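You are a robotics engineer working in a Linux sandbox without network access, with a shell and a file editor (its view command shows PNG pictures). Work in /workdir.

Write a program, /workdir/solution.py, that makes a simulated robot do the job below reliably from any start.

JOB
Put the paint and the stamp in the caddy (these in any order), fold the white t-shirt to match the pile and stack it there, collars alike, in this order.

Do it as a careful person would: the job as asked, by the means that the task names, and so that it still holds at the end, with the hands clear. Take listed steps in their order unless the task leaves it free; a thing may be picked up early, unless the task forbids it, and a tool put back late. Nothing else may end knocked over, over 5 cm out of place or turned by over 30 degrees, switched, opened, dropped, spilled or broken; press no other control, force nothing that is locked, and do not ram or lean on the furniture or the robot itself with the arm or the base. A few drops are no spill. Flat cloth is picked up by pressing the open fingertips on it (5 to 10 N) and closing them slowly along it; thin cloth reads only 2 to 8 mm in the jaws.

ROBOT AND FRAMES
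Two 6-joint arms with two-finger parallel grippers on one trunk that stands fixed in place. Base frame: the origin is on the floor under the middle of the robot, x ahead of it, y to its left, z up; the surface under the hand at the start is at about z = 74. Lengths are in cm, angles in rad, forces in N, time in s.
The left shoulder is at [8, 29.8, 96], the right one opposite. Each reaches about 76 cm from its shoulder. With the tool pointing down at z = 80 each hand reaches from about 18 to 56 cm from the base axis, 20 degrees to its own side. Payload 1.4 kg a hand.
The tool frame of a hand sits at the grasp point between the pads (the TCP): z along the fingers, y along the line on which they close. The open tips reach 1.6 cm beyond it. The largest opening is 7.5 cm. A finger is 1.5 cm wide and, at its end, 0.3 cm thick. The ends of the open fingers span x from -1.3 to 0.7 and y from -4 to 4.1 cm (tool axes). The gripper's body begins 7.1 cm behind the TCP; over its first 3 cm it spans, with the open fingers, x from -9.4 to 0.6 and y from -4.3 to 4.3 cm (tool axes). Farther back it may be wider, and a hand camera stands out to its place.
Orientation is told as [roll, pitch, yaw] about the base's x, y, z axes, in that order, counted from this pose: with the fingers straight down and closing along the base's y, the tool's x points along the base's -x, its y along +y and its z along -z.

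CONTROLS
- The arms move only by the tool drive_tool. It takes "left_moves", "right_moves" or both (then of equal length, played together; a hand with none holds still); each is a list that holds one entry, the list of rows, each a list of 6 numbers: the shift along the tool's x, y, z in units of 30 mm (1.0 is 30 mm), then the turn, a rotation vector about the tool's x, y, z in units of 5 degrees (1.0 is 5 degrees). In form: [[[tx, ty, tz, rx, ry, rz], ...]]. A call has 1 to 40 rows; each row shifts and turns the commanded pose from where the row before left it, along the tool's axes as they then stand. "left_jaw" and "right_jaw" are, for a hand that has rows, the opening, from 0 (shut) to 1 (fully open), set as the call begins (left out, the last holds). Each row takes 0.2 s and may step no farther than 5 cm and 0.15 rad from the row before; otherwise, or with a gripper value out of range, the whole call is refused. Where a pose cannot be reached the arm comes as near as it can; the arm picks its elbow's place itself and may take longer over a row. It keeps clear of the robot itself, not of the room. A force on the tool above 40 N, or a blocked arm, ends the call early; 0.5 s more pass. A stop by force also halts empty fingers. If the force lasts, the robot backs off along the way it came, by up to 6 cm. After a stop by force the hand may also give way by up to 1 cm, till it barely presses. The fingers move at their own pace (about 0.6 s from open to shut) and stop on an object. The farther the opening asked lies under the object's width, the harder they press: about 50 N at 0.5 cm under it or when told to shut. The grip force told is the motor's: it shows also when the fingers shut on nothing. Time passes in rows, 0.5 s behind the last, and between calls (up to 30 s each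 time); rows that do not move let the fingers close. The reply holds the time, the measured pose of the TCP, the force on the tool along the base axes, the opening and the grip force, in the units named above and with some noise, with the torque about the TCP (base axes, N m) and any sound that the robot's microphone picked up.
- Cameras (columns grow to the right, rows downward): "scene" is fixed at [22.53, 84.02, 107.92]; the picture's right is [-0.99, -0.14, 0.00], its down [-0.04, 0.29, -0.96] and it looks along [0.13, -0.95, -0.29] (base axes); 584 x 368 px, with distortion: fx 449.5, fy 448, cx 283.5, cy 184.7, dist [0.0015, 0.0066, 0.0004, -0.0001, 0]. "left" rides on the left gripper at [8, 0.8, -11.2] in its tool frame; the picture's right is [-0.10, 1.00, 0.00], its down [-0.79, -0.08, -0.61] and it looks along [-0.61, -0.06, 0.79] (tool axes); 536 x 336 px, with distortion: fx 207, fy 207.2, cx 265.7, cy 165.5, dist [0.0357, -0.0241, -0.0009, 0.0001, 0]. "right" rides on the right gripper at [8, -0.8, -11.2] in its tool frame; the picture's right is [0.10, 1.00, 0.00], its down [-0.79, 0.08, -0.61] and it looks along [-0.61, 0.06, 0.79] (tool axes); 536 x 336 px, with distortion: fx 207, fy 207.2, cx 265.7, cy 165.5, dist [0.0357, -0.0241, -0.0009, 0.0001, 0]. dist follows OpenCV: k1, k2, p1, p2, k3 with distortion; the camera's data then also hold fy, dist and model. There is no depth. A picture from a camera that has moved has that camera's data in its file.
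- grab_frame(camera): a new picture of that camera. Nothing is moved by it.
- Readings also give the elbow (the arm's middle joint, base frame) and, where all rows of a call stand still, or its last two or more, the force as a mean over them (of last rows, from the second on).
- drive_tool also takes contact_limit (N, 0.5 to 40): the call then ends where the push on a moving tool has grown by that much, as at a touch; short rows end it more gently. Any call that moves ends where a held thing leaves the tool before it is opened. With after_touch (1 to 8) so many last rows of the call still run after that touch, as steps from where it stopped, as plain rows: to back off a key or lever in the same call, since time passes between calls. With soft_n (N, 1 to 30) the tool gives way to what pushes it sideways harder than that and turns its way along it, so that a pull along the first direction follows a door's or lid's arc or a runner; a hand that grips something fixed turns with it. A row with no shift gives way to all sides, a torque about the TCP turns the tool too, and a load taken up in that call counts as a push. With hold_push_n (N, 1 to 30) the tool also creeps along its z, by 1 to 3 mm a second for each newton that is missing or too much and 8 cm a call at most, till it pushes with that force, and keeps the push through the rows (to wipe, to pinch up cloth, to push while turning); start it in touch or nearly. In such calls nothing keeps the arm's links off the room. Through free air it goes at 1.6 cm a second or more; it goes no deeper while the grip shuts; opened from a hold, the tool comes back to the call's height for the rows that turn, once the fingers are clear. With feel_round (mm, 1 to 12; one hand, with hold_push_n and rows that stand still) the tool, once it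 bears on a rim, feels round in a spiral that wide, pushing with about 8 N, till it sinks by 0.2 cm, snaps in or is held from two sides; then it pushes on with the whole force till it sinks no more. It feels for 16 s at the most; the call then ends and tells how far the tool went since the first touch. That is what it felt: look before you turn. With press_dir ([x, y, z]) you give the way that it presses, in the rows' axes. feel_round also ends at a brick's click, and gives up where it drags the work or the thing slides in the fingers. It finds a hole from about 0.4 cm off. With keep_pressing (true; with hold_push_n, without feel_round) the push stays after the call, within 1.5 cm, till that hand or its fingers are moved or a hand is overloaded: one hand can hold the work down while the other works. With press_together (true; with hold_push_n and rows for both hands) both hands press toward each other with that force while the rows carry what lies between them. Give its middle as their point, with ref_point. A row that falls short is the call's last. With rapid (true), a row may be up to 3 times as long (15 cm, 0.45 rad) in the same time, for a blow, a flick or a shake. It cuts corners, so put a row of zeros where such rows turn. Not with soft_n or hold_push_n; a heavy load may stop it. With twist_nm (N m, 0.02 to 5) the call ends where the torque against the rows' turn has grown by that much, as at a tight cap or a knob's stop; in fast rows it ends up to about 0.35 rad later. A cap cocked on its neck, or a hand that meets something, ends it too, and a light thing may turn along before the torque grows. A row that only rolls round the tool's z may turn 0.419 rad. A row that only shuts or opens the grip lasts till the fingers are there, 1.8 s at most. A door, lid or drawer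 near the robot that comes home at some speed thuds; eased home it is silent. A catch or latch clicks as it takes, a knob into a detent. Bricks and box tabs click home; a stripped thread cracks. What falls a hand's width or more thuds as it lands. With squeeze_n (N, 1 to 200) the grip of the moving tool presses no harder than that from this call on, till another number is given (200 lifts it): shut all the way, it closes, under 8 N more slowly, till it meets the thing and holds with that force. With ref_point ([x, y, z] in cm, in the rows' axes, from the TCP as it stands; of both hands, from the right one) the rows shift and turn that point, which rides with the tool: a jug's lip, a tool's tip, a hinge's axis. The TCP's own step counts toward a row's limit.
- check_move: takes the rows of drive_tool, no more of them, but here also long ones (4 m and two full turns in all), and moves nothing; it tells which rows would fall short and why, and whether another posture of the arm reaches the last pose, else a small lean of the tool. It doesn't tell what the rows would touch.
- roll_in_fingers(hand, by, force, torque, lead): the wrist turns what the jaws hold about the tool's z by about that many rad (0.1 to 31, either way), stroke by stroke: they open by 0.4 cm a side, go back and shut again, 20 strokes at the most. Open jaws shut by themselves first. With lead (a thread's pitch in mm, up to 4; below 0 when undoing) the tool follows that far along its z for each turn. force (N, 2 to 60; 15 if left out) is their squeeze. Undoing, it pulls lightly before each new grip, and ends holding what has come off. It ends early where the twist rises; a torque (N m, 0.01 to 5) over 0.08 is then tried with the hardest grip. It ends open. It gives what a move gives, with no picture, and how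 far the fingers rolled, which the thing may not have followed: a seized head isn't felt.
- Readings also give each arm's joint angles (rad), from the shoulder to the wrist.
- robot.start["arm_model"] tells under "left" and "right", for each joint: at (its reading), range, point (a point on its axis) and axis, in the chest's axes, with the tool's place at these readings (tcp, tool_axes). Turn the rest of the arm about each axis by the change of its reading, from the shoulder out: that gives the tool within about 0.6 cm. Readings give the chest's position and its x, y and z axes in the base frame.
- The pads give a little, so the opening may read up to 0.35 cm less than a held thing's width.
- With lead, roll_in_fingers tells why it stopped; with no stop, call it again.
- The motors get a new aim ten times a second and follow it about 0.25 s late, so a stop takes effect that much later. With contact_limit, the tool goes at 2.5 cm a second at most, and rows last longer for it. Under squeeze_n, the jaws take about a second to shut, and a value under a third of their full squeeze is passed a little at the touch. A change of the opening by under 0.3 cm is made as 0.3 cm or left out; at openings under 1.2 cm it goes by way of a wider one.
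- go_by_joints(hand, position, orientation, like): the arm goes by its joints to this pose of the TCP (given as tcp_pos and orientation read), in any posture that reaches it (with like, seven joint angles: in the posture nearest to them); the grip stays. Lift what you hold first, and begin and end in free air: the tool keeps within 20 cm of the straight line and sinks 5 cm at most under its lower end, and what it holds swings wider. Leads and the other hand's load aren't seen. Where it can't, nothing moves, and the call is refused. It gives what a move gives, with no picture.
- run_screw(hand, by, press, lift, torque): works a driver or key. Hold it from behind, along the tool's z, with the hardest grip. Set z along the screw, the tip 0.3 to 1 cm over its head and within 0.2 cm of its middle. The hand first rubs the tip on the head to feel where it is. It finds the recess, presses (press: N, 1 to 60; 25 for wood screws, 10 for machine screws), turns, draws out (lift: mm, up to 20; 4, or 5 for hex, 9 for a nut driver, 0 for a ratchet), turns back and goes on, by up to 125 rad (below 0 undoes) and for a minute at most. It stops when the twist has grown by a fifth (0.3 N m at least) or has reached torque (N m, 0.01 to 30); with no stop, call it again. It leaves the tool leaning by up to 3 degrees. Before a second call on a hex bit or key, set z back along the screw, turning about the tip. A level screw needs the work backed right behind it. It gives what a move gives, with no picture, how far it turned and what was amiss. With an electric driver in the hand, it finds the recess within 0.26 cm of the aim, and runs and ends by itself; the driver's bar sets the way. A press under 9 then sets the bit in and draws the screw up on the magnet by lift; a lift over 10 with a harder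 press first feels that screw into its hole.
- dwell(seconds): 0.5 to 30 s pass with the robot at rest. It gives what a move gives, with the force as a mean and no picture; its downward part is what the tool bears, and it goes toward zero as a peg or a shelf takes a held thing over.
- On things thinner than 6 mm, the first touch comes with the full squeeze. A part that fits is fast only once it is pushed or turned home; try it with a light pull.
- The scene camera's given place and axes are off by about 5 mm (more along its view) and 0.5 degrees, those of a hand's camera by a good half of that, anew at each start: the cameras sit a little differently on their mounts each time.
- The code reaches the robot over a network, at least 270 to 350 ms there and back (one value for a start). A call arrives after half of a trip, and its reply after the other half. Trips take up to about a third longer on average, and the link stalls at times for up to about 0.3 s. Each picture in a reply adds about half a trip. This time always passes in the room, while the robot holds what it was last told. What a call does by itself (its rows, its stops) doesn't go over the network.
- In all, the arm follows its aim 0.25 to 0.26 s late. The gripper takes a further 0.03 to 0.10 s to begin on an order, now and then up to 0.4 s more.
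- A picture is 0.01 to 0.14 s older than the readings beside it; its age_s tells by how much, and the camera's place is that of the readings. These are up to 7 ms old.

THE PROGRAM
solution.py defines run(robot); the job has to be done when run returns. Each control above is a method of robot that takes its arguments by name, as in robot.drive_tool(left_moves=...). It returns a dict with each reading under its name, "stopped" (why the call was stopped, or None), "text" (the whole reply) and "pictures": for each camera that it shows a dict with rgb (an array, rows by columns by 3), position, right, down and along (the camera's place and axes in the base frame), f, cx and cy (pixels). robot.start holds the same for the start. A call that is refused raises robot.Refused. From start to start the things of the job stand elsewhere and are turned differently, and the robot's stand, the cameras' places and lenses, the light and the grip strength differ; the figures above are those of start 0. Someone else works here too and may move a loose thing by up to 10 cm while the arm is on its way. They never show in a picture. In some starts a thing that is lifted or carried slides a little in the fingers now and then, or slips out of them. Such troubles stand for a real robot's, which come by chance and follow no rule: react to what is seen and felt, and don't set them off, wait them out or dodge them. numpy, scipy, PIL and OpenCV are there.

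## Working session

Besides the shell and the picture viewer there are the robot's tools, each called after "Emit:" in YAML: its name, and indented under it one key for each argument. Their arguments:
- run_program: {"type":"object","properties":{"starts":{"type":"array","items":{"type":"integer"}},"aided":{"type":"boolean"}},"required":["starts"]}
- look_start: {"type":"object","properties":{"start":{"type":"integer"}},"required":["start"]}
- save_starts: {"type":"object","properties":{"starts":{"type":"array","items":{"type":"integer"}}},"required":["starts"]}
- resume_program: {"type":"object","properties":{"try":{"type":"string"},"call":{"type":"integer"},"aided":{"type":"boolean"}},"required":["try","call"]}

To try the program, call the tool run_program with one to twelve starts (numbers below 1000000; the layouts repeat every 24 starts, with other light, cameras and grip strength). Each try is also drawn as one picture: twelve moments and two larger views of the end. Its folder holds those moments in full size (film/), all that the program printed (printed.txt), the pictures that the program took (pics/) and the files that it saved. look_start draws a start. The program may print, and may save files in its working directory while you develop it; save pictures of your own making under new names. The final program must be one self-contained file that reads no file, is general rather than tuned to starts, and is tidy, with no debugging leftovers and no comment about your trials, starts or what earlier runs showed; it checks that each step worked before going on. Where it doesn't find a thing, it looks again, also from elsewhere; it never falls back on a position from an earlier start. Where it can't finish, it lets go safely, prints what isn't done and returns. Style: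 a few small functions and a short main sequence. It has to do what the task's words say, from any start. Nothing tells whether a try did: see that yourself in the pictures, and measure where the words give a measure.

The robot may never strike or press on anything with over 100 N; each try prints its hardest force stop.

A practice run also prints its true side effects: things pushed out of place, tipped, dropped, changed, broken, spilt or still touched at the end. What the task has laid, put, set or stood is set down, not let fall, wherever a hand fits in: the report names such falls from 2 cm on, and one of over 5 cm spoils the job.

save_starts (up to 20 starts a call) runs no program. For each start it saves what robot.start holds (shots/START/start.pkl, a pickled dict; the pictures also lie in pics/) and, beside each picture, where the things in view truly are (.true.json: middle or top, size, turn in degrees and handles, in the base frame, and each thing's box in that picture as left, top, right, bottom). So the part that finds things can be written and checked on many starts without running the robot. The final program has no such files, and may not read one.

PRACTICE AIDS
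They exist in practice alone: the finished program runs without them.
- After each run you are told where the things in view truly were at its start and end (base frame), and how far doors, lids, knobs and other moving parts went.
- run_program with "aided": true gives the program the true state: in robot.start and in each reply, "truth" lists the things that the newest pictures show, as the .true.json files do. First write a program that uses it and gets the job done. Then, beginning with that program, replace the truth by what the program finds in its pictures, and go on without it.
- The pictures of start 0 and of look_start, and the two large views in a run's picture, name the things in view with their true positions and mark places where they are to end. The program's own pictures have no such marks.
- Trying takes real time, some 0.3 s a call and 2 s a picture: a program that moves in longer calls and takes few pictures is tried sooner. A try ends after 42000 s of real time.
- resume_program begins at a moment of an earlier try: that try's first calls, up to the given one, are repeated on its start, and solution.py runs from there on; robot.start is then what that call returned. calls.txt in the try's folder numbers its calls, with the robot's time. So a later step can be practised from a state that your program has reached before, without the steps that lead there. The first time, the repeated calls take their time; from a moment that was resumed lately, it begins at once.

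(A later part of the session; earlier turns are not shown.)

```bash
cd /workdir/dev; cat pb_fold.py pc_main.py x0_begin.py x1_util.py e_full.py devtools.py
```

```text
# ---------------------------------------------------------------- opening the shirt out

def put_down(rig):
    """Lay down what cloth the hands hold, let go and take them away."""
    carrying = [h for h in HANDS if holding(rig, h) and tips(rig, h)[2] > 8][:1]
    for hand in sorted(HANDS, key=carrying.count):
        if hand in carrying:
            site = trail_site(rig, hand)
            rig.shirt = site(15, 0)
            with suppress(Missed):
                sweep(rig, {hand: [(*site(4, 0), 48), (*site(26, 0), 3)]})
        let_go(rig, [hand])
        rig.travel({hand: parked(hand)})


@contextmanager
def recovering(rig):
    """If something is missed, put the shirt down and go on."""
    try:
        yield
    except Missed as trouble: #DEV
        log('MISSED', trouble); put_down(rig) #DEV
    except Missed:
        put_down(rig)


def take_corner(rig, sight, attempt):
    """Pinch a corner of the shirt that sticks out and is easy to reach; return the hand that has it."""
    plans = []
    for xy, yaw in (sight.corner(way(attempt + k * 2 * np.pi / 5), 2.6) for k in range(5)):
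        spots, room = max((plan_corners(rig, {h: (xy, yaw)}) for h in HANDS), key=lambda plan: plan[1])
        plans.append((5 * min(room, 0.08) + sight.sharpness(xy), spots))
    spots = sorted(plans, key=lambda plan: plan[0])[-1 - attempt % 2][1]
    pinch(rig, spots)
    return next(iter(spots))


def take_tail(rig, hand):
    """Lift the shirt by one hand and draw it out; the other hand pinches what hung lowest.  Returns how far apart they hold it."""
    site, picker, views = trail_site(rig, hand), other(hand), []
    rig.shirt = near = site(8, 0)
    rig.travel({picker: parked(picker)}, jaws={picker: 7.5})
    sweep(rig, {hand: [(*(tips(rig, hand)[:2] + site.origin) / 2, 45), (*site.origin, 57)]}, {hand: azimuth(hand, site.origin)}, hold=2)
    sweep(rig, {hand: [(*near, 50), (*site(TRAIL, 0), 57 - TRAIL)]})
    for _ in range(3):
        poses = [pose for twist in (0, 0.6, -0.6, 1.2, -1.2) if (pose := vantage(rig, picker, near, twist=twist))]
        if not poses:
            raise Missed("the shirt's tail is out of sight")
        rig.travel({picker: max(poses, key=lambda pose: min(6, apart({picker: pose, hand: rig.pose(hand)})))})
        views.append(rig.look(picker))
        tail, before = Sight(rig, views, near).corner(-site.ahead), near
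        near = tail[0]
        if np.linalg.norm(near - before) < 7:
            break
    length = np.linalg.norm(near - tips(rig, hand)[:2]) + tips(rig, hand)[2]
    log('LENGTH', length) #DEV
    pinch(rig, plan_corners(rig, {picker: tail})[0])
    return length


def spread(rig, drape):
    """Hang the shirt between the hands, widen them till it is taut, and lay it out; return the site and the side."""
    now = bearing_of({h: tips(rig, h) for h in HANDS})
    site, _, side = (plan_opening(rig) if drape is BY_SLEEVES
                     else drape.place(Space(rig), lambda s, side: 0.3 * (bearing_of(s.ends(0, side)) - now) ** 2))
    log('spread', site.origin, round(site.angle, 2), side, round(_, 1)) #DEV
    rig.shirt = site(-drape.length / 2, 0)
    yaws = {h: easier_yaw(h, xy, xy, heading(unit(xy - site.origin) + site.ahead), 0)[0] for h, xy in site.ends(0, 20 * side).items()}
    for width in np.arange(np.clip(span(rig), min(drape.width - 6, 30), drape.width - 2), drape.widest, 3.5):
        lay(rig, site, side * width / 2, drape.path[:1], yaws, within=9)
        log('gap', width, span(rig)) #DEV
        if width - span(rig) > 2.6:
            break
    lay(rig, site, side * (span(rig) + 0.5) / 2, drape.path[1:], yaws)
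    let_go(rig, HANDS)
    return site, side


def lay_by_diagonal(rig, sight, attempt):
    """From any heap to a shirt that lies folded once: what hangs lowest, twice over, are a sleeve and the far hem corner."""
    hand = take_corner(rig, sight, attempt)
    for enough in (47, 45.5, 45.5, 0):
        if take_tail(rig, hand) > enough:
            break
        let_go(rig, [hand])
        hand = other(hand)
    spread(rig, BY_DIAGONAL)


def handholds(sight, side, cuffs):
    """Corners for both hands, and a drape, by which the shirt gets nearer to lying face up by its sleeves; the best first.

    Where that is known, cuffs tell each hand the direction in which its sleeve sticks out.
    """
    def both_ways(corners, drapes):
        return list(zip((dict(zip(HANDS, corners)), dict(zip(HANDS, corners[::-1]))), drapes))

    (body, flaw), loose, facing = body_of(sight), loose_corners(sight), -side if sight.emblem() is None else side
    if flaw < 1.5 or (body and sight.area > 1150 and not cuffs):
        sleeves, hem = ([sight.corner(unit(k * body.aside + lead * body.ahead)) for k in (facing, -facing)] for lead in (0.2, -1))
        return both_ways(sleeves, (BY_SLEEVES, TO_SWAP)) + both_ways(hem, (BY_HEM, BY_HEM))
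    if cuffs:
        return both_ways([sight.corner(cuffs[h]) for h in HANDS], (BY_SLEEVES, TO_SWAP))
    if not loose:
        return []
    if np.linalg.norm(loose[0][0] - loose[1][0]) >= 34:
        return both_ways(loose[:2][::facing * loose[2]], (BY_SLEEVES, TO_SWAP))
    return sorted(both_ways(loose[:2], BY_SIDE.values()), key=lambda hold: -hold[0]["left"][0][1])


def lay_by_corners(rig, holds):
    """Lay the shirt out by the first of some handholds that the hands can reach; return its drape, or None."""
    for corners, drape in holds:
        spots, room = plan_corners(rig, corners)
        log('   hold', [k for k, v in globals().items() if v is drape], corners['left'][0], corners['right'][0], round(room, 2)) #DEV
        if room > -0.02:
            pinch(rig, spots)
            rig.cuffs = None
            site, side = spread(rig, drape)
            if drape is TO_SWAP:
                rig.cuffs = {h: unit(xy - site.origin) for h, xy in site.ends(0.4, -side).items()}
            return drape
    return None


def ready(rig, sight, side):
    """Whether the shirt lies open with its face up, where both hands reach its waist."""
    body, flaw = body_of(sight)
    return flaw < 1 and sight.emblem() is not None and Space(rig).both(body.ends(CREASE, 14 * side), 0, body.angle + np.pi / 2) > -3


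def open_out(rig, side):
    """Handle the shirt till it has been laid by its sleeves and is ready for folding; return its sight."""
    drape, in_a_row = None, 0
    for attempt in range(14):
        sight = find_shirt(rig)
        log('LIE', attempt, 'area', sight.area, 'face', sight.emblem() is not None, 'flaw', round(body_of(sight)[1], 2), 'cuffs', bool(rig.cuffs), 'ready', ready(rig, sight, side)); draw(rig, sight, f'o{rig.robot.n}', [c for hold in handholds(sight, side, rig.cuffs)[:1] for c in hold[0].values()]) #DEV
        if drape is BY_SLEEVES and ready(rig, sight, side):
            return sight
        in_time(rig) #DEV
        holds = handholds(sight, side, rig.cuffs) if in_a_row < 5 else []
        drape, in_a_row = None, in_a_row + 1
        with recovering(rig):
            drape = lay_by_corners(rig, holds)
            if not drape:
                rig.cuffs, in_a_row = None, 0
                lay_by_diagonal(rig, sight, attempt)
    raise Failed("the shirt could not be opened out")


# ---------------------------------------------------------------- folding and stacking

def lift_line(rig, places, pull, path):
    """Raise the pinched line, pulled a little taut, along a path of (shift, height); return half its length."""
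    middle = (places["left"] + places["right"]) / 2
    sweep(rig, {h: [(*(xy + pull * unit(xy - middle) + shift), height) for shift, height in path] for h, xy in places.items()},
          lean=0.1, pressing=True)
    return np.linalg.norm(places["left"] - middle) + pull


def fold_in_half(rig, sight, side):
    """Pinch a ridge across the open shirt and lay it down with the chest on top; return the plan for the rest."""
    body = body_of(sight)[0]
    across, plan = Site(body(CREASE, 0), body.angle + np.pi / 2), plan_stacking(rig, side, body.angle)[0]
    low, high = sight.extent(across, 1.5)
    ends, goals = dict(zip(HANDS, [across(high - 1.3, 0), across(low + 1.3, 0)][::side])), plan.crease.ends(0, -14 * side)
    log('PLAN side', side, 'held', plan.side, 'collar', plan.collar, 'pile', plan.pile.xy, 'crease', plan.crease.origin, plan.crease.angle, plan.dev) #DEV
    pinch(rig, plan_line(rig, ends, goals, across.angle)[0], 3.6)
    half = -side * lift_line(rig, ends, 0.6, [(0, 13), (0, 25)])
    rig.shirt = plan.crease(-11, 0)
    lay(rig, plan.crease, half, BY_MIDDLE.path[:1], lean=0.1, hold=3)
    lay(rig, plan.crease, half, BY_MIDDLE.path[1:], lean=0.1, step=2.5)
    let_go(rig, HANDS, 2.4)
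    rig.cuffs = {h: unit(xy - plan.crease(2, 0)) for h, xy in goals.items()}
    return plan


def fold_line(sight, plan, leeway):
    """The places at which the hands take the halved shirt for the last fold; None if its halves don't lie on each other."""
    site, asides, aside = plan.crease, np.arange(-11, 12, 2.0), -FOLD_LINE * plan.side
    for _ in range(2):
        slope, offset = np.polyfit(asides, [sight.extent(site, b)[1] for b in asides], 1)
        site = Site(site(offset, 0), site.angle - np.arctan(slope))
        edges = sight.sides(site, [-2])[0]
        site = Site(site(0, np.mean(edges)), site.angle)
    depths, emblem = [-sight.extent(site, k * aside)[0] for k in (0.9, -0.9, 1.7, -1.7)], sight.emblem()
    log('HALVED', site.origin, site.angle, 'depths', np.array(depths), 'width', np.ptp(edges), 'print', emblem is not None and site.local(emblem), 'area', sight.area) #DEV
    if emblem is None:
        return None
    # The print tells where the collar half ends; the hem half is shorter by as much as that is longer.
    behind, beside = site.local(emblem)
    if max(abs(behind + 7.8) / 0.8, abs(beside) / 1.3, abs(depths[0] - depths[1]) / 1.5, abs(np.ptp(edges) - 33) / 2.5) > leeway:
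        return None
    shorter = 20.6 - abs(behind + 7.5) - 0.8 * (depths[2] < depths[3] - 0.5)
    return dict(zip(HANDS, [site(1.3 - shorter, aside), site(sight.extent(site, aside)[1] - 1.2, aside)][::plan.collar]))


def halve(rig):
    """Open the shirt out and halve it till that has gone well; return its sight, the plan and the places for the last fold."""
    side = plan_opening(rig)[2]
    for attempt in range(6):
        with recovering(rig):
            plan = fold_in_half(rig, open_out(rig, side), side)
            sight = see_shirt(rig, rig.shirt, 1.0)
            places = fold_line(sight, plan, 1 + 0.2 * attempt)
            draw(rig, sight, f'h{rig.robot.n}') #DEV
            if places:
                return sight, plan, places
    raise Failed("the shirt could not be folded in half")


def fold_onto_pile(rig, plan, places):
    """Lift the halved shirt along a line beside its middle, and lay it on the pile so that both sides go under."""
    rim, line = plan.rim(rig.things[PILE].site), Site(np.zeros(2), bearing_of(places))
    outward = line.ahead * np.sign(plan.half)
    spots, room = plan_line(rig, places, rim.ends(0, plan.half), line.angle)
    log('fold pinch', room) #DEV
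    pinch(rig, spots, 5.4)
    half = np.sign(plan.half) * lift_line(rig, places, 0.3, [(-6 * outward, 16), (0, 31), (0, 37)])
    path, rig.shirt = np.array(ZIGZAG) + [0, PILE.height], rig.things[PILE].xy
    lay(rig, rim, half, path[:1], lean=0.1, hold=5)
    film(rig) #DEV
    lay(rig, rim, half, path[1:2], lean=0.1, step=3)
    with rig.ignoring("pile"):
        lay(rig, rim, half, path[2:], lean=0.1, step=2.5)
    let_go(rig, HANDS, 2.6)


def lies_neatly(rig):
    """Whether the shirt covers the pile evenly, in its size and with its print showing in the middle."""
    pile = rig.things[PILE].site
    sight = see_shirt(rig, pile.origin, PILE.height + 2)
    if sight.area < 250 or sight.emblem() is None:
        log('PACKET no print', sight.area); draw(rig, sight, f'k{rig.robot.n}') #DEV
        return False
    edges = np.array([np.median([sight.extent(pile, b) for b in range(-6, 7, 2)], 0), np.median(sight.sides(pile, range(-8, 7, 2)), 0)])
    local, emblem, size = pile.local(sight.cells), pile.local(sight.emblem()), np.array([[22.5], [18.6]])
    beyond = np.abs(np.percentile(local, (0.2, 99.8), axis=0).T - edges)
    log('PACKET', edges.ravel(), 'size', np.diff(edges).ravel(), 'out', beyond.ravel(), 'print', emblem, 'area', sight.area, 'fill', sight.area / np.diff(edges).prod(), 'pile', pile.origin, pile.angle); draw(rig, sight, f'k{rig.robot.n}'); film(rig) #DEV
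    return (np.abs(np.diff(edges) - size).max() < 2.5 and np.abs(np.abs(edges) - size / 2).max() < 2.4 and beyond.max() < 1.6
            and abs(emblem[1] - edges[1].mean()) < 2.3 and emblem[0] < edges[0].mean())


def clear_pile(rig, home):
    """Take the shirt off the pile if it lies there, and draw the pile out of the way again."""
    for _ in range(4):
        sight = see_shirt(rig, rig.things[PILE].xy, PILE.height + 1)
        covered = np.array([xy for xy in sight.cells[::16] if ground(rig, xy)])
        if len(covered) < 8:
            break
        middle = covered[np.argmin(np.linalg.norm(covered - covered.mean(0), axis=1))]
        spots = max((plan_corners(rig, {h: (middle, azimuth(h, middle))}) for h in HANDS), key=lambda plan: plan[1])[0]
        with suppress(Missed):
            pinch(rig, spots, 5.0)
            sweep(rig, {h: [(*middle, 45)] for h in spots})
        put_down(rig)
    see_again(rig, rig.things[PILE])
    drag_pile(rig, home)


def fold_and_stack(rig, home):
    """Fold the shirt onto the pile, which is drawn within the reach of both hands for it."""
    for attempt in range(4):
        if attempt:
            in_time(rig, 1500) #DEV
            clear_pile(rig, home)
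        sight, plan, places = halve(rig)
        with recovering(rig):
            with rig.minding(sight.cells[::80], 3):
                drag_pile(rig, plan.pile)
            rig.cuffs = None
            fold_onto_pile(rig, plan, places)
            if lies_neatly(rig):
                return
    raise Failed("the shirt is not folded neatly on the pile")


# ---------------------------------------------------------------- the job

def put_away(rig):
    with rig.minding(rig.heap, 6):
        stow(rig)


def make_room(rig):
    goal = parking(rig)
    with rig.minding(rig.heap, 6):
        slide_caddy(rig, goal)


def return_pile(rig, home):
    if not rig.things[PILE].near(home, 3.0, 0.25):
        (push_home if ground(rig, rig.shirt) else drag_pile)(rig, home)


def return_caddy(rig, home):
    see_caddy(rig, rig.things[CADDY])
    slide_caddy(rig, home)
    stow(rig)


def done(rig, step, *arguments):
    """Take a step; if it can't be done, say so and let go safely."""
    try:
        step(rig, *arguments)
        return True
    except (Failed, Missed, rig.robot.Refused) as trouble:
        print(f"Not done ({step.__name__}): {trouble}")
        put_down(rig)
        return False


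def run(robot):
    robot = Spy(robot) #DEV
    rig = Rig(robot)
    robot.rig = rig #DEV
    if done(rig, take_stock) and done(rig, put_away):
        pile, caddy = rig.things[PILE], rig.things[CADDY]
        rig.homes = pile, caddy; save('stowed', (rig, [], None)) #DEV
        done(rig, make_room)
        done(rig, fold_and_stack, pile)
        done(rig, return_pile, pile)
        done(rig, return_caddy, caddy)
    else:
        print("Not done: the shirt is not folded")
    rig.travel({h: parked(h) for h in HANDS}, jaws={h: 7.5 for h in HANDS})

def variant(): return int(_os.getcwd().split('start')[-1])//24

def draw(rig,sh,name,spots=()):
    g=sh.grid; im=gridlines(show(sh.hues,sh.seen),g); t=rig.robot.shirt()
    if t:
        for k,p in enumerate(t['own_corners']+[t['neck']]): cv2.putText(im,'hHsSn'[k],np.array(topx(g,p))+[-3,3],0,.35,(255,0,0))
        log('TRUTH',name,t['own_corners'],t['neck'],t['lies_open'],t['top_z'],'area',sh.area,{k:v for k,v in t.items() if k not in('name','centre','corners','top_z','own_corners','lies_open','neck','box')})
    for xy,yaw in spots: cv2.line(im,topx(g,xy+1.75*perp(way(yaw))),topx(g,xy-1.75*perp(way(yaw))),(0,0,255),1)
    cv2.imwrite(name+'.png',im); save(name,(rig,sh.views,t)); return t
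def named(t): return {k:np.array(p[:2]) for k,p in zip('hHsSn',t['own_corners']+[t['neck']])}
def resumed(robot,path):
    robot=Spy(robot); rig,views,t=load('/workdir/runs/'+path+'.pkl',robot); robot.rig=rig; robot.last=t
    rig.now=robot.start; rig.aim={h:rig.read(h) for h in HANDS}
    if not hasattr(rig,'mounts'): rig.mounts={'left':np.array([8,.8,-11.2]),'right':np.array([8,-.8,-11.2])}
    return rig,views,t
def queue():
    import json
    q=json.load(open('/workdir/dev/queue.json'))
    if 'dry' not in _os.getcwd(): json.dump(q[1:],open('/workdir/dev/queue.json','w'))
    log('PARAMS',q[0]); return q[0]
def film(rig):
    snap(rig,'scene',f's{rig.robot.n}'); t=rig.robot.shirt(); log('FILM',t and (t['own_corners'],t['neck'],t['top_z']))

def squeeze(): return {'squeeze_n':45} if 'start' in _os.getcwd() and int(_os.getcwd().split('start')[-1])%2 else {}

def in_time(rig,need=0):
    if _time.time()-rig.robot.t0+need>LIMIT: raise Failed('out of wall time')
LIMIT=6500

_run=run
def run(robot):
    try: _run(robot)
    except Exception as e:
        import traceback; log(traceback.format_exc()); print('CRASH',repr(e)[:100])


# ---- development only
import time as _time, pickle as _pickle, builtins as _b, os as _os
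np.set_printoptions(precision=2, suppress=True, linewidth=200)
def log(*a):
    with open('log.txt','a') as f: _b.print(*a,file=f)
class Spy:
    def __init__(s,robot):
        s._r=robot; s.start=robot.start; s.Refused=robot.Refused; s.n=0; s.t0=_time.time(); s.truth=robot.start.get('truth'); s.rig=None; s.tag=''; s.piles=[]; s.last=None
    def __getattr__(s,name):
        def f(**kw):
            r=getattr(s._r,name)(**kw); s.n+=1
            if r.get('truth'):
                s.truth=r['truth']; s.piles=[t for t in s.truth if 'yellow' in t['name'] and t['centre'][2]>76] or s.piles; s.last=next((t for t in s.truth if t['name'].startswith('white')),s.last)
            if 'left_tcp_pos' in r:
                hs=[h for h in HANDS if h+'_moves' in kw] or HANDS
                extra=[l[:170] for l in r['text'].split('\n') if not l.startswith(('left_','right_','t:','chest','left joints','right joints'))]
                def P(h):
                    R=Rotation.from_euler('xyz',r[h+'_orientation']).as_matrix()@DOWN
                    return corrected(h,(np.array(r[h+'_tcp_pos']),R),s.rig.error[h])[0] if s.rig else 0
                import inspect
                who='/'.join(fr.function for fr in inspect.stack(0)[1:7][::-1] if fr.function not in('drive','run','<module>','f','_run_code','_run_module_as_main'))
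                log(f"#{s.n} t={r['t']} w={_time.time()-s.t0:.0f} {who[-40:]}",*[f"| {h[0]} {P(h)} F{r[h+'_force']} o{r[h+'_opening']} g{r[h+'_gripper_force']}" for h in hs],*extra)
            return r
        return f
    def shirt(s):
        return s.last
def _strip(o):
    import copy
    return o
def save(name,obj):
    class P(_pickle.Pickler):
        def persistent_id(s,o):
            return 'robot' if isinstance(o,Spy) else 'K'+next(k for k in('PAINT','STAMP','CADDY','PILE','STACK') if globals()[k] is o) if isinstance(o,Kind) else None
        def reducer_override(s,o):
            if type(o).__module__==Rig.__module__ and not isinstance(o,type) and hasattr(o,'__dict__') and type(o).__name__ in globals():
                d=dict(o.__dict__)
                if isinstance(o,View):
                    for k in('shade','rgb','clear','known_hues'): d.pop(k)
                if isinstance(o,Rig): d['now']={k:v for k,v in d['now'].items() if k!='pictures'}; d.pop('dev',None)
                if isinstance(o,Grid): d['shape']=d.pop('xy').shape[:2]
                if isinstance(o,Table): d['inside']=d['inside'].astype('f2')
                return (dict,(),None,None,iter(list(d.items())+[('__cls__',type(o).__name__)]))
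            return NotImplemented
    try:
        with open(name+'.pkl','wb') as f: P(f).dump(obj)
    except Exception as e: log('SAVE FAILED',name,repr(e)[:200])
def load(path,robot=None):
    class U(_pickle.Unpickler):
        def persistent_load(s,pid): return robot if pid=='robot' else globals()[pid[1:]]
    memo={}; views=[]
    def fix(o):
        if id(o) in memo: return memo[id(o)]
        if isinstance(o,dict) and '__cls__' in o:
            c=globals()[o['__cls__']]; n=c.__new__(c); memo[id(o)]=n
            n.__dict__.update({k:fix(v) for k,v in o.items() if k!='__cls__'})
            if c is View: views.append(n)
            if c is Grid and 'shape' in o: n.xy=n.low+n.cell*np.stack(np.meshgrid(*map(np.arange,n.shape),indexing='ij'),-1)
            if c is Table: n.inside=n.inside.astype(float)
            return n
        if isinstance(o,dict): return {k:fix(v) for k,v in o.items()}
        if isinstance(o,(list,tuple)): return type(o)(fix(v) for v in o)
        return o
    raw=U(open(path,'rb')).load(); out=fix(raw)
    for v in views:
        rgb=np.asarray(v.lens['rgb'],np.float32)+4; v.shade=np.log(rgb.mean(2)); v.rgb=cv2.GaussianBlur(rgb,(0,0),0.8); v.clear=v.unhidden(); v.known_hues=None
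    return out
def show(hues,seen=None):
    """hue raster -> BGR picture with x up, y left"""
    r,b,l=np.moveaxis(hues,-1,0); c=np.stack([b+0.1,0*r,r+0.36],-1); c=np.exp(c-c.max(-1,keepdims=True)+l[...,None]+5.2)
    im=np.clip(c*1.15,0,255).astype('u1')
    if seen is not None: im[seen<=0]=0
    return np.ascontiguousarray(im[::-1,::-1])
def topx(grid,xy):
    i,j=(np.asarray(xy)[:2]-grid.low)/grid.cell; H,W=grid.xy.shape[:2]
    return int(round(W-1-j)),int(round(H-1-i))
def gridlines(im,grid,step=10):
    hi=grid.xy[-1,-1]
    for x in np.arange(np.ceil(grid.low[0]/step)*step,hi[0],step):
        for y in np.arange(np.ceil(grid.low[1]/step)*step,hi[1],step):
            cv2.circle(im,topx(grid,(x,y)),1,(0,0,0),-1)
        cv2.putText(im,f'{x:.0f}',(0,topx(grid,(x,0))[1]+4),0,.35,(0,255,0))
    for y in np.arange(np.ceil(grid.low[1]/step)*step,hi[1],step): cv2.putText(im,f'{y:.0f}',(topx(grid,(0,y))[0]-8,im.shape[0]-3),0,.35,(0,255,0))
    return im
def snap(rig,cam,name):
    cv2.imwrite(name+'.png',rig.robot.grab_frame(camera=cam)['pictures'][cam]['rgb'][:,:,::-1])

_look=Rig.look
def _look2(rig,hand):
    v=_look(rig,hand); _os.makedirs('v',exist_ok=True); save(f'v/{rig.robot.n:03d}',v); return v
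Rig.look=_look2
```

```bash
cd /workdir/dev; cat p4_survey.py p5_things.py p6_stow.py; cat ed.py mo.py; cat dry2.py
```

```text
# ---------------------------------------------------------------- the first look round

TOUR = [(-10, 30, 27, 0, 0), (5, 44, 19, -55, 3), (20, 57, 17, 0, 30), (30, 45, 15, 65, 5),
        (35, 30, 27, 0, 0), (52, 50, 15, -30, 12), (55, 36, 25, -65, 0), (45, 33, 16, 20, -15)]
WIDE_TOUR = [(-30, 43, 20, 50, 2), (-45, 30, 27, 0, 0), (-80, 34, 25, 0, 0)]


def tour(rig):
    """Pictures of the whole table, from both hands."""
    views = []
    rig.travel({h: parked(h) for h in HANDS}, jaws={h: 7.5 for h in HANDS})
    for hand in HANDS:
        for stop in TOUR[::-1] + WIDE_TOUR if hand == "right" else TOUR:
            rig.travel({hand: outlook(hand, *stop)})
            views.append(rig.look(hand))
        rig.travel({hand: parked(hand)})
    return views


def survey(rig):
    """Look the table over and calibrate both arms on these pictures."""
    for widest in (5.5, 8.0, 11.0):
        views = tour(rig)
        rig.cast = {h: colour_cast([v for v in views if v.hand == h]) for h in HANDS}
        calibrate(rig, views, widest)
        if calibrate(rig, views, 2.5) < 0.6:
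            return views
    raise Failed("the arms could not be calibrated")


# ---------------------------------------------------------------- finding the rigid things

def rounded_box(half_length, half_width, corner, height):
    arcs = np.arange(0.1, 6.3, np.pi / 12)
    outline = np.sign(way(arcs).T) * [half_length - corner, half_width - corner] + corner * way(arcs).T
    return np.column_stack([outline, np.full(len(arcs), height)])


def turned_shape(*rings):
    return np.vstack([rounded_box(radius, radius, radius, height) for radius, height in rings])


class Kind:
    """What a thing looks like: its colour, the hull of its coloured parts, its half width and height."""

    def __init__(self, name, colour, hull, radius, height, loose=False):
        self.name, self.colour, self.hull = name, colour, hull
        self.radius, self.height, self.loose = radius, height, loose


PAINT = Kind("paint", scarlet, turned_shape((1.5, 0), (1.5, 4.0), (1.5, 5.2), (1.1, 5.8)), 1.5, 9.4, loose=True)
STAMP = Kind("stamp", wooden, turned_shape((1.9, 0), (1.9, 1.3), (1.4, 5), (0.8, 6.1)), 1.9, 6.2, loose=True)
CADDY = Kind("caddy", teal, np.vstack([rounded_box(6.3, 4.05, 1, 0), rounded_box(6.5, 4.25, 1, 3.5)]), 4.25, 3.5)
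PILE = Kind("pile", yellow, np.array([(a, side * b, height) for side in (1, -1) for height in (0.6, 3.6)
                                      for a, b in ((-10.5, 7.5), (-9.3, 8.5), (7.8, 8.5), (10.8, 4.8))]), 9.5, 4.2)
STACK = Kind("pile", lambda hues: yellow(hues) | white(hues), np.vstack([PILE.hull, rounded_box(10.8, 9.5, 2, 5.8)]), 9.5, 8.0)


class Thing:
    """A rigid thing where it was seen: the middle of its footprint and the heading of its long side."""

    def __init__(self, kind, place, lying=False):
        self.kind, self.xy, self.yaw, self.lying = kind, np.array(place[:2]), place[2], lying
        self.site = Site(self.xy, self.yaw)
        self.misfit = np.inf

    def hull(self):
        points = self.kind.hull
        if self.lying:
            points = (points - 3.1 * UP) @ turn([0, -np.pi / 2, 0]) + self.kind.radius * UP
        return points @ turn(-UP * self.yaw) + at(self.xy, 0)

    def near(self, goal, distance, angle):
        return np.linalg.norm(self.xy - goal.xy) < distance and abs(wrap(self.yaw - goal.yaw)) < angle

    def posts(self):
        """Upright cylinders (x, y, radius, height) that stand for it as an obstacle."""
        kind = self.kind
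        if not kind.loose:
            length, width = np.abs(kind.hull[:, :2]).max(0) - 2
            posts = [(a, b, 2.1, kind.height) for a in np.linspace(-length, length, 5) for b in (-width, 0, width)]
        elif self.lying:
            posts = [(a, 0, kind.radius if a < 2 else 0.8, 2 * kind.radius) for a in (-1.4, 1.4, kind.height - 3.9)]
        else:
            posts = [(0, 0, kind.radius, kind.height)]
        return np.array([(*self.site(a, b), r, h) for a, b, r, h in posts])


def coloured(view, kind):
    """The pixels that may show a kind: the print on the pile and the stamp's red rubber don't count."""
    hues = view.hues()
    mask = kind.colour(hues) * view.clear
    if kind.loose:
        mask = mask * (cv2.blur(1.0 * yellow(hues), (25, 25)) < 0.2)
    if kind is PAINT:
        labels = cv2.connectedComponents(mask)[1]
        rims = cv2.dilate(labels.astype(np.uint16), np.ones((9, 9))) * (labels == 0)
        wood, rim = (np.bincount(rims.ravel(), w.ravel(), labels.max() + 1) for w in (wooden(hues), rims > 0))
        mask = mask * (wood < 0.25 * rim + 1)[labels]
    return mask


def likely_place(views, kind, table):
    """Where most views show the colour of a kind, with little of it round about."""
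    grid, height, votes, count = table.grid, min(0.6 * kind.height, 4.5), 0.0, 0.3
    for view in views:
        eye = view.camera()[0]
        behind = eye[:2] + (grid.xy - eye[:2]) * (eye[2] - TABLE) / (eye[2] - TABLE - height)
        on_table = grid.value(table.inside, behind) > 0.5
        votes = votes + on_table * view.sample(coloured(view, kind), grid.points(height))
        count = count + on_table * view.sample(view.clear, grid.points(height))
    near, round_about = (cv2.GaussianBlur(votes / count, (0, 0), k * kind.radius / grid.cell) for k in (0.6, 2.5))
    score = near - round_about
    return grid.place(np.unravel_index(np.argmax(score), score.shape)) if score.max() > 0.08 else None


def tangents(view, kind, xy):
    """Directions in the picture and how far the thing near xy reaches along them, where its edge is in sight."""
    hues, mask = view.hues(), coloured(view, kind)
    reach = 4.5 if kind.loose else kind.radius
    near = np.column_stack(view.pixels(turned_shape((reach, 0), (reach, min(kind.height, 6))) + at(xy, 0)))
    if np.abs(near).max() >= 999:
        return None
    region = cv2.fillConvexPoly(np.zeros_like(mask), cv2.convexHull(near.astype(np.int32)), 1) > 0
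    labels = cv2.connectedComponents(mask)[1]
    within = np.bincount(labels[region], minlength=labels.max() + 1) * (np.arange(labels.max() + 1) > 0)
    keep = (within > max(6, 0.02 * within.max())) & (within > (0.5 if kind.loose else 0) * np.bincount(labels.ravel()))
    pixels = np.argwhere(keep[labels])[:, ::-1]
    if not len(pixels):
        return None
    hidden = (view.clear == 0) | (hues[..., 2] < -1.9) | (white(hues) & (kind is PILE))
    hidden = cv2.dilate(hidden.astype(np.uint8), np.ones((7, 7))) > 0
    corners = cv2.convexHull(pixels.astype(np.int32))[:, 0]
    directions = way(np.arange(24) * np.pi / 12).T
    ends = corners[np.argmax(corners @ directions.T, 0)]
    seen = ~hidden[ends[:, 1], ends[:, 0]]
    return (directions[seen], (ends * directions).sum(1)[seen] + 0.5) if seen.sum() >= 5 else None


def pile_print(views, xy):
    """The middle of the print on the pile's top shirt, which lies toward the end without the collar; or None."""
    grid = Grid(xy - 20, xy + 20, 0.25)
    hues, seen = from_above(views, grid, PILE.height)
    spots = printed(grid, hues, largest(grid.closed(yellow(hues) & (seen > 0), 2)) & (seen > 0) & ~white(hues))
    return spots.mean(0) if len(spots) * grid.cell ** 2 > 4 else None


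def find(views, kind, table, expected=None):
    """The place at which a kind's hull fits its outline in the views best; None if it isn't in sight."""
    xy = expected.xy if expected else likely_place(views, kind, table)
    sights = [(v, v.camera(), tangents(v, kind, xy)) for v in views] if xy is not None else []
    sights = [s for s in sights if s[2] is not None]
    if not sights:
        return None

    def misfit(place, lying):
        """The outline may be that of the upper part alone, as the caddy hides the foot of what stands in it."""
        hull, upper, gaps = Thing(kind, place, lying).hull(), kind.hull[:, 2] >= 3.5 * kind.loose, []
        for view, camera, (directions, ends) in sights:
            beyond = np.column_stack(view.pixels(hull, camera, float)) @ directions.T - ends
            whole, part = beyond.max(0), beyond[upper].max(0)
            gaps.append(np.where(abs(whole) < abs(part), whole, part) * min(np.linalg.norm(hull[0] - camera[0]), 30) / 207)
        return np.concatenate(gaps + [0.02 * (place[:2] - xy)])

    starts = [(0.0, False)] + [(yaw, kind.loose) for yaw in np.arange(1, 9) * np.pi / 4]
    mark = pile_print(views, xy) if kind is PILE and not expected else None
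    found = []
    for yaw, lying in [(expected.yaw, False)] if expected else starts:
        fit = least_squares(misfit, [*xy, yaw], args=(lying,), loss="soft_l1", f_scale=0.2, max_nfev=25, ftol=1e-3)
        thing = Thing(kind, fit.x, lying)
        thing.misfit = np.mean(np.minimum(np.abs(fit.fun), 1.5)) + 0.08 * lying
        if kind is PILE and not expected and (mark is None or thing.site.local(mark)[0] > -1):
            thing.misfit += 1
        found.append(thing)
    return min(found, key=lambda thing: thing.misfit)


class Table:
    """The table top as far as it was seen: how far inside its edge each place lies."""

    def __init__(self, views):
        self.grid = Grid((-15, -90), (90, 65), 0.5)
        hues, seen = from_above(views, self.grid, 0)
        top = convex(largest(self.grid.opened(bare(hues) & (seen > 0), 1.5)))
        self.inside = -self.grid.distance(np.pad(top[1:-1, 1:-1], 1))


# ---------------------------------------------------------------- the paint and the stamp

def look_at(rig, xy, twists=(-0.6, 0.6)):
    """Pictures of a place from above, taken by the nearer hand."""
    hand, views = nearer(xy), []
    for twist in twists:
        pose = vantage(rig, hand, xy, twist=twist)
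        if pose is not None:
            rig.travel({hand: pose, other(hand): parked(other(hand))}, jaws={hand: 7.5})
            views.append(rig.look(hand))
    return views


def locate(rig, kind, near=None):
    """Look for a thing near a place, then all over the table, and note it as an obstacle."""
    for attempt in range(4):
        if near is None:
            thing = find(tour(rig), kind, rig.table)
        else:
            thing = find(look_at(rig, near, (-0.6, 0.6) if attempt % 2 == 0 else (-1.3, 0, 1.3)), kind, rig.table)
            if thing and thing.misfit < 0.6 and np.linalg.norm(thing.xy - near) < (5 if attempt < 2 else 15):
                return rig.note(thing)
        near = thing.xy if thing else None
    raise Failed(f"the {kind.name} was not found")


def take_stock(rig):
    """Calibrate the arms and find what is on the table."""
    views = survey(rig)
    rig.table = Table(views)
    for kind in (CADDY, STAMP, PAINT, PILE):
        thing = find(views, kind, rig.table)
        if thing and thing.misfit < 0.6 and kind is not PILE:
            rig.note(thing)
        else:
            locate(rig, kind, thing and thing.xy)
    rig.heap = largest_white(rig, views)[::20]
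    rig.shirt = rig.heap.mean(0)


def margin_in(caddy, thing):
    """How far a thing stays from the caddy's walls, on their inside."""
    posts = thing.posts()
    return ([6.0, 3.8] - np.abs(caddy.site.local(posts[:, :2])) - posts[:, 2:3]).min()


def berth(caddy, thing, stowed):
    """The thing as it is to end in the caddy: clear of the walls and of what is there, the low stamp at the near end."""
    def worth(goal):
        gaps = [np.linalg.norm(a[:2] - b[:2]) - a[2] - b[2] for a in goal.posts() for t in stowed for b in t.posts()]
        return min([margin_in(caddy, goal), 1.2] + [0.5 * gap for gap in gaps]) + 0.02 * (goal.xy - caddy.xy) @ end

    base = BASE[nearer(caddy.xy)][:2]
    end = caddy.site.ahead * np.sign(caddy.site.ahead @ (base - caddy.xy if thing.kind is STAMP else caddy.xy - base))
    yaw = caddy.yaw + np.pi * (np.cos(caddy.yaw - thing.yaw) < 0)
    spots = [caddy.xy + a * way(yaw) + b * perp(way(yaw)) for a in np.arange(-3.6, 3.7, 0.3) for b in np.arange(-1.5, 1.6, 0.5)]
    return max((Thing(thing.kind, [*xy, yaw], thing.lying) for xy in spots), key=worth)


def holds_for(rig, thing, goal):
    """The hand, and its poses at the thing and at its goal, that leave the most room."""
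    height = thing.kind.radius + 0.3 if thing.lying else 4.7
    plans = []
    for hand in HANDS:
        for tilt in np.arange(0, 0.85, 0.14):
            def worth(xy, yaw):
                poses = [(at(xy, height + lift), attitude(yaw, tilt)) for lift in (0.4, 7)]
                return min(0.15, *[rig.room(hand, pose, 5.5) for pose in poses]) - 0.02 * abs(wrap(yaw - azimuth(hand, xy)))

            if thing.lying:
                yaws = max([(thing.yaw + k, goal.yaw + k) for k in (0, np.pi)],
                           key=lambda pair: min(worth(thing.xy, pair[0]), worth(goal.xy, pair[1])))
            else:
                yaws = [max(azimuth(hand, t.xy) + np.arange(-1.5, 1.6, 0.5), key=lambda yaw: worth(t.xy, yaw))
                        for t in (thing, goal)]
            room = min(worth(thing.xy, yaws[0]), worth(goal.xy, yaws[1]))
            plans.append((room - 0.05 * tilt, hand, height, tilt, yaws))
    return max(plans, key=lambda plan: plan[0])[1:]


def carry(rig, hand, thing, goal, height, tilt, yaws):
    """Take a held thing to above its goal, no higher than what stands in the way asks for."""
    posts = np.vstack(list(rig.obstacles.values()))
    ends = [wrap(yaw - azimuth(hand, t.xy)) + azimuth(hand, t.xy) for yaw, t in zip(yaws, (thing, goal))]
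    poses = []
    for share in np.linspace(0, 1, 2 + int(np.linalg.norm(goal.xy - thing.xy) / 3)):
        xy, R = thing.xy + share * (goal.xy - thing.xy), attitude(ends[0] + share * (ends[1] - ends[0]), tilt)
        near = np.linalg.norm(posts[:, :2] - xy, axis=1) - posts[:, 2] < 10
        poses.append((at(xy, height + 1.8 + posts[near, 3].max(initial=0)), R))
    return rig.move({hand: poses}, step=3.5)


def pick_up(rig, hand, thing, height, R):
    """Look once more from just above a thing and take it; false if it has moved or isn't held."""
    rig.travel({hand: (at(thing.xy, 13), R), other(hand): parked(other(hand))}, jaws={hand: 7.5})
    seen = find([rig.look(hand)], thing.kind, rig.table)
    if not seen or np.linalg.norm(seen.xy - thing.xy) > 2 or seen.misfit > 0.6:
        return False
    xy = (thing.xy + seen.xy) / 2
    grasp = at(xy, height), R
    if not rig.move({hand: [(at(xy, 13), R), grasp]}, step=2, jaws={hand: 6.2}):
        return False
    rig.settle({hand: grasp}, 0.4)
    rig.grip({hand: 0}, rows=6, squeeze_n=16)
    return 1.0 < rig.opening(hand) < 4.3


def gone(view, caddy):
    """Whether a picture shows bare table where the caddy should stand."""
    points = np.array([[at(caddy.site(a, b), 2) for a in np.linspace(-5.5, 5.5, 12) for b in np.linspace(-3.3, 3.3, 8)]])
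    in_sight = view.sample(view.clear, points) > 0.99
    return (in_sight & bare(view.sample(view.hues(), points))).sum() > 0.12 * in_sight.sum() + 2


def set_down(rig, hand, xy, height, R):
    """Lower a held thing till it stands; false if it lands on something higher."""
    rig.settle({hand: (at(xy, rig.pose(hand)[0][2] - TABLE), R)}, 0.3)
    rig.move({hand: [(at(xy, height + 1.5), R)]}, step=1.5)
    rig.move({hand: [(at(xy, height - 0.1), R)]}, step=0.6, pressing=True)
    return rig.pose(hand)[0][2] < TABLE + height + 2


def put_in_caddy(rig, thing, caddy, stowed):
    """One go at taking a thing to the caddy; if it can't be set down in it, it goes back to where it stood."""
    goal = berth(caddy, thing, stowed)
    with rig.ignoring(thing.kind.name, "caddy"):
        hand, height, tilt, yaws = holds_for(rig, thing, goal)
    with rig.ignoring(thing.kind.name):
        held = pick_up(rig, hand, thing, height, attitude(yaws[0], tilt))
        width = rig.opening(hand)
        if held:
            arrived = carry(rig, hand, thing, goal, height, tilt, yaws) and not gone(rig.look(hand), caddy)
            if rig.opening(hand) > 1.0 and not (arrived and set_down(rig, hand, goal.xy, height, attitude(yaws[1], tilt))):
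                carry(rig, hand, Thing(thing.kind, [*rig.pose(hand)[0][:2], 0]), thing, height, tilt, yaws[::-1])
                set_down(rig, hand, thing.xy, height - 0.4, attitude(yaws[0], tilt))
    rig.grip({hand: min(width + 1.6, 7.5)}, squeeze_n=200)
    p, R = rig.pose(hand)
    rig.move({hand: [(at(p, 13.5), R)]}, step=2.5)
    return p[:2]


def stow(rig):
    """Put the stamp and the paint in the caddy, and see that they are in it."""
    for _ in range(10):
        caddy = rig.things[CADDY]
        stowed = [rig.things[k] for k in (STAMP, PAINT) if margin_in(caddy, rig.things[k]) > -1.5]
        waiting = [rig.things[k] for k in (STAMP, PAINT) if rig.things[k] not in stowed]
        if not waiting:
            return
        locate(rig, waiting[0].kind, put_in_caddy(rig, waiting[0], caddy, stowed))
        locate(rig, CADDY, caddy.xy)
    raise Failed("the paint and the stamp are not both in the caddy")
def sub(f,a,b,n=1):
    s=open(f).read(); assert s.count(a)>=1,(f,a[:60]); open(f,'w').write(s.replace(a,b) if n==0 else s.replace(a,b,n))
def cut(f,start,end,new):
    s=open(f).read(); i=s.index(start); j=s.index(end,i) if end else len(s); open(f,'w').write(s[:i]+new+s[j:])
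import cv2,glob,sys,re,numpy as np
# mo.py cols scale glob... : pictures in call order, cropped round their middle
n=int(sys.argv[1]); s=float(sys.argv[2]); T=[]
for g in sys.argv[3:]:
    for f in sorted(glob.glob('/workdir/runs/'+g),key=lambda f:(f.split('/')[3],int(re.findall(r'\d+',f.split('/')[-1])[0]))):
        im=cv2.imread(f)
        if im.shape[0]==im.shape[1]: im=im[28:-28,28:-28].copy()
        cv2.putText(im,f.split('start')[1][:-4],(3,14),0,.5,(255,255,255),1); T.append(im)
T+=[0*T[0]]*(-len(T)%n)
cv2.imwrite('/workdir/dev/v.png',cv2.resize(np.vstack([np.hstack(T[i:i+n]) for i in range(0,len(T),n)]),None,fx=s,fy=s,interpolation=cv2.INTER_AREA))
"""dry run of the whole sequence: python3 dry2.py layout"""
import sys,os,numpy as np,time,glob
os.makedirs('/tmp/dry_start0',exist_ok=True); os.chdir('/tmp/dry_start0'); open('log.txt','w')
sys.path.insert(0,'/workdir'); import solution as S
from scipy.spatial.transform import Rotation
ld=lambda p:S.load('/workdir/runs/'+p+'.pkl')
rig,views,t=ld('035_start65/o302'); sc,heap=S.load('/workdir/dev/scenes.pkl')[int(sys.argv[1])]
class Fake:
    Refused=RuntimeError
    def __init__(s): s.start=dict(rig.now); s.now=dict(rig.now)
    def grab_frame(s,camera): return {'pictures':{camera:views[-1].lens}}
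    def dwell(s,seconds): return s.now|{"text":""}
    def drive_tool(s,**k):
        n=dict(s.now); n['text']=''; n['stopped']=None
        for h in S.HANDS:
            if h+'_moves' in k:
                p=np.array(n[h+'_tcp_pos'],float); R=Rotation.from_euler('xyz',n[h+'_orientation']).as_matrix()@S.DOWN
                for r in k[h+'_moves'][0]:
                    r=np.array(r); assert np.linalg.norm(r[:3])*3<=5 and np.linalg.norm(r[3:])*np.radians(5)<=.15,r
                    p=p+R@r[:3]*3; R=R@Rotation.from_rotvec(r[3:]*5,degrees=True).as_matrix(); n['t']=round(n['t']+.2/len([g for g in S.HANDS if g+'_moves' in k]),1)
                    if S.joints(h,p,R)[1]<-0.01: n['text']='OUT OF RANGE'
                n[h+'_tcp_pos']=list(p); n[h+'_orientation']=list(Rotation.from_matrix(R@S.DOWN).as_euler('xyz'))
            if h+'_jaw' in k: n[h+'_opening']=max(0.3,7.5*k[h+'_jaw'])
        s.now=n; return n
rig.robot=S.Spy(Fake()); rig.robot.rig=rig; rig.things={}; rig.obstacles={}; rig.aim={h:rig.read(h) for h in S.HANDS}; rig.cuffs=None; rig.heap=heap[::20]; rig.table=sc.table
for th in sc.things.values(): rig.note(th)
c=rig.things[S.CADDY]; st=rig.note(S.berth(c,S.Thing(S.STAMP,[0,0,0]),[])); rig.note(S.berth(c,S.Thing(S.PAINT,[0,0,0]),[st]))
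S.Rig.look=lambda s,h:views[-1]
def sg(p,h=.5): r,v,t=ld(p); return S.Sight(r,v,t['centre'],h)
lies=[sg('035_start'+p) for p in '65/o130 65/o178 61/o285 61/o474 65/o302 61/o499 61/o499 61/o499'.split()]
halves=[sg('035_start'+p,1.0) for p in('61/h332','65/h318')]; packet=sg(glob.glob('/workdir/runs/035_start65/k*.pkl')[0][14:-4],6.2)
def cyc(L): L.append(L.pop(0)); return L[-1]
def see(rig,near,height=0.5):
    s=cyc(halves) if height==1.0 else packet if height>2 else cyc(lies); rig.shirt=s.middle; return s
S.see_shirt=see; S.find_shirt=lambda rig:see(rig,0)
def loc(rig,kind,near=None): return rig.note(S.Thing(kind,[*near,rig.things[kind].yaw]))
S.locate=loc; S.see_caddy=lambda rig,e:rig.note(e); S.see_again=lambda rig,e:rig.note(e); S.take_stock=S.stow=lambda rig:None
S.Rig_=S.Rig; S.Rig=lambda robot:rig; S.Spy_=S.Spy
fl=S.fold_line
def fl2(sight,plan,lee):
    keep=plan.crease; plan.crease=S.Site(sight.middle-[10,0],np.pi); ok=fl(sight,plan,lee); S.log('fold_line',ok); plan.crease=keep
    return plan.line(keep) if ok else None
S.fold_line=fl2; S.save=lambda *a:None
ln=S.lies_neatly; N=[False,True]; S.lies_neatly=lambda rig:(ln(rig),N.pop(0))[1]
t0=time.time()
try: S.run(rig.robot._r)
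finally: print(time.time()-t0)
```

```bash
cd /workdir/dev; ls ../runs/036_start72/ | head -50; python3 mo.py 9 0.75 '036_start7[2356]/[ohk]*.png'
```

```text
calls.txt
film
film.png
log.txt
o109.pkl
o109.png
o158.pkl
o158.png
o180.pkl
o180.png
o206.pkl
o206.png
o223.pkl
o223.png
o247.pkl
o247.png
o264.pkl
o264.png
o298.pkl
o298.png
pics
printed.txt
solution.py
stowed.pkl
v
```

View /workdir/dev/v.png

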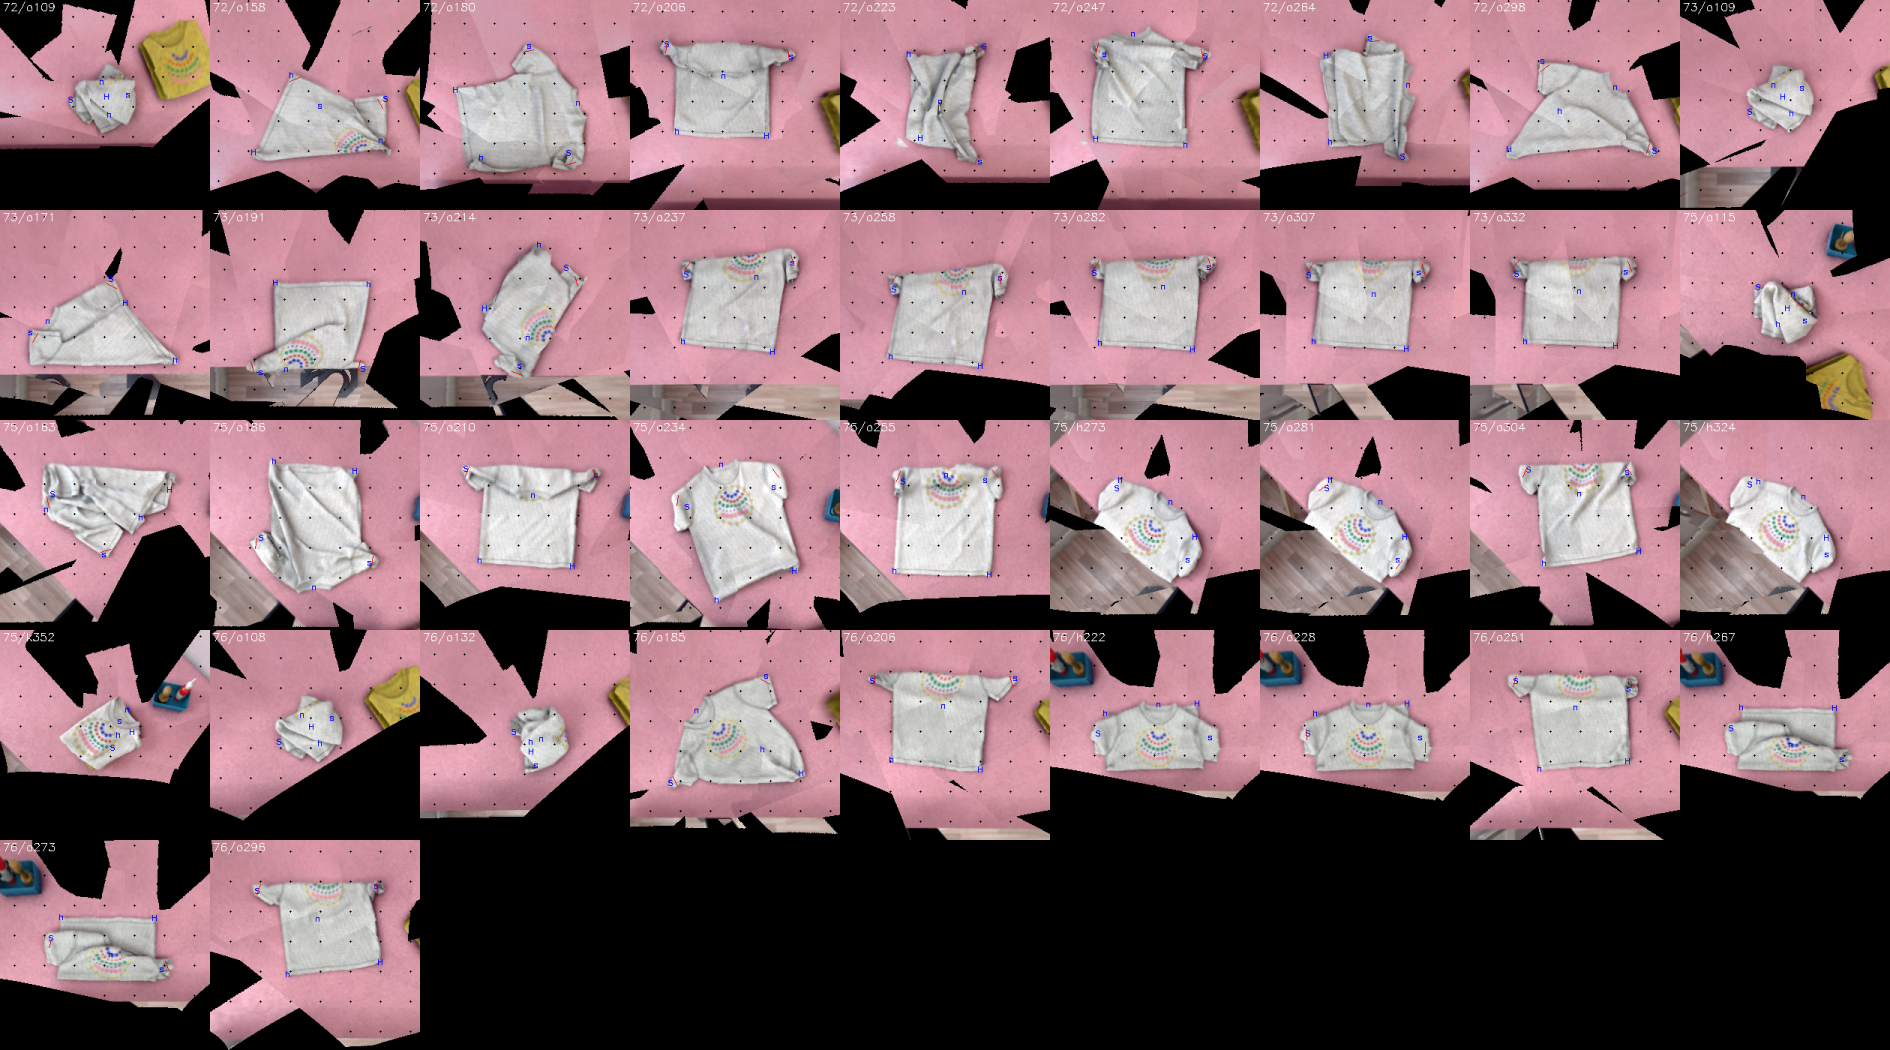

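```bash
cd /workdir/dev; python3 mo.py 9 0.75 '036_start7[79]/[ohk]*.png' '036_start8[014]/[ohk]*.png'; cp v.png v1.png;  python3 mo.py 9 0.75 '036_start8[59]/[ohk]*.png' '036_start94/[ohk]*.png'
```

```text
(no output)
```

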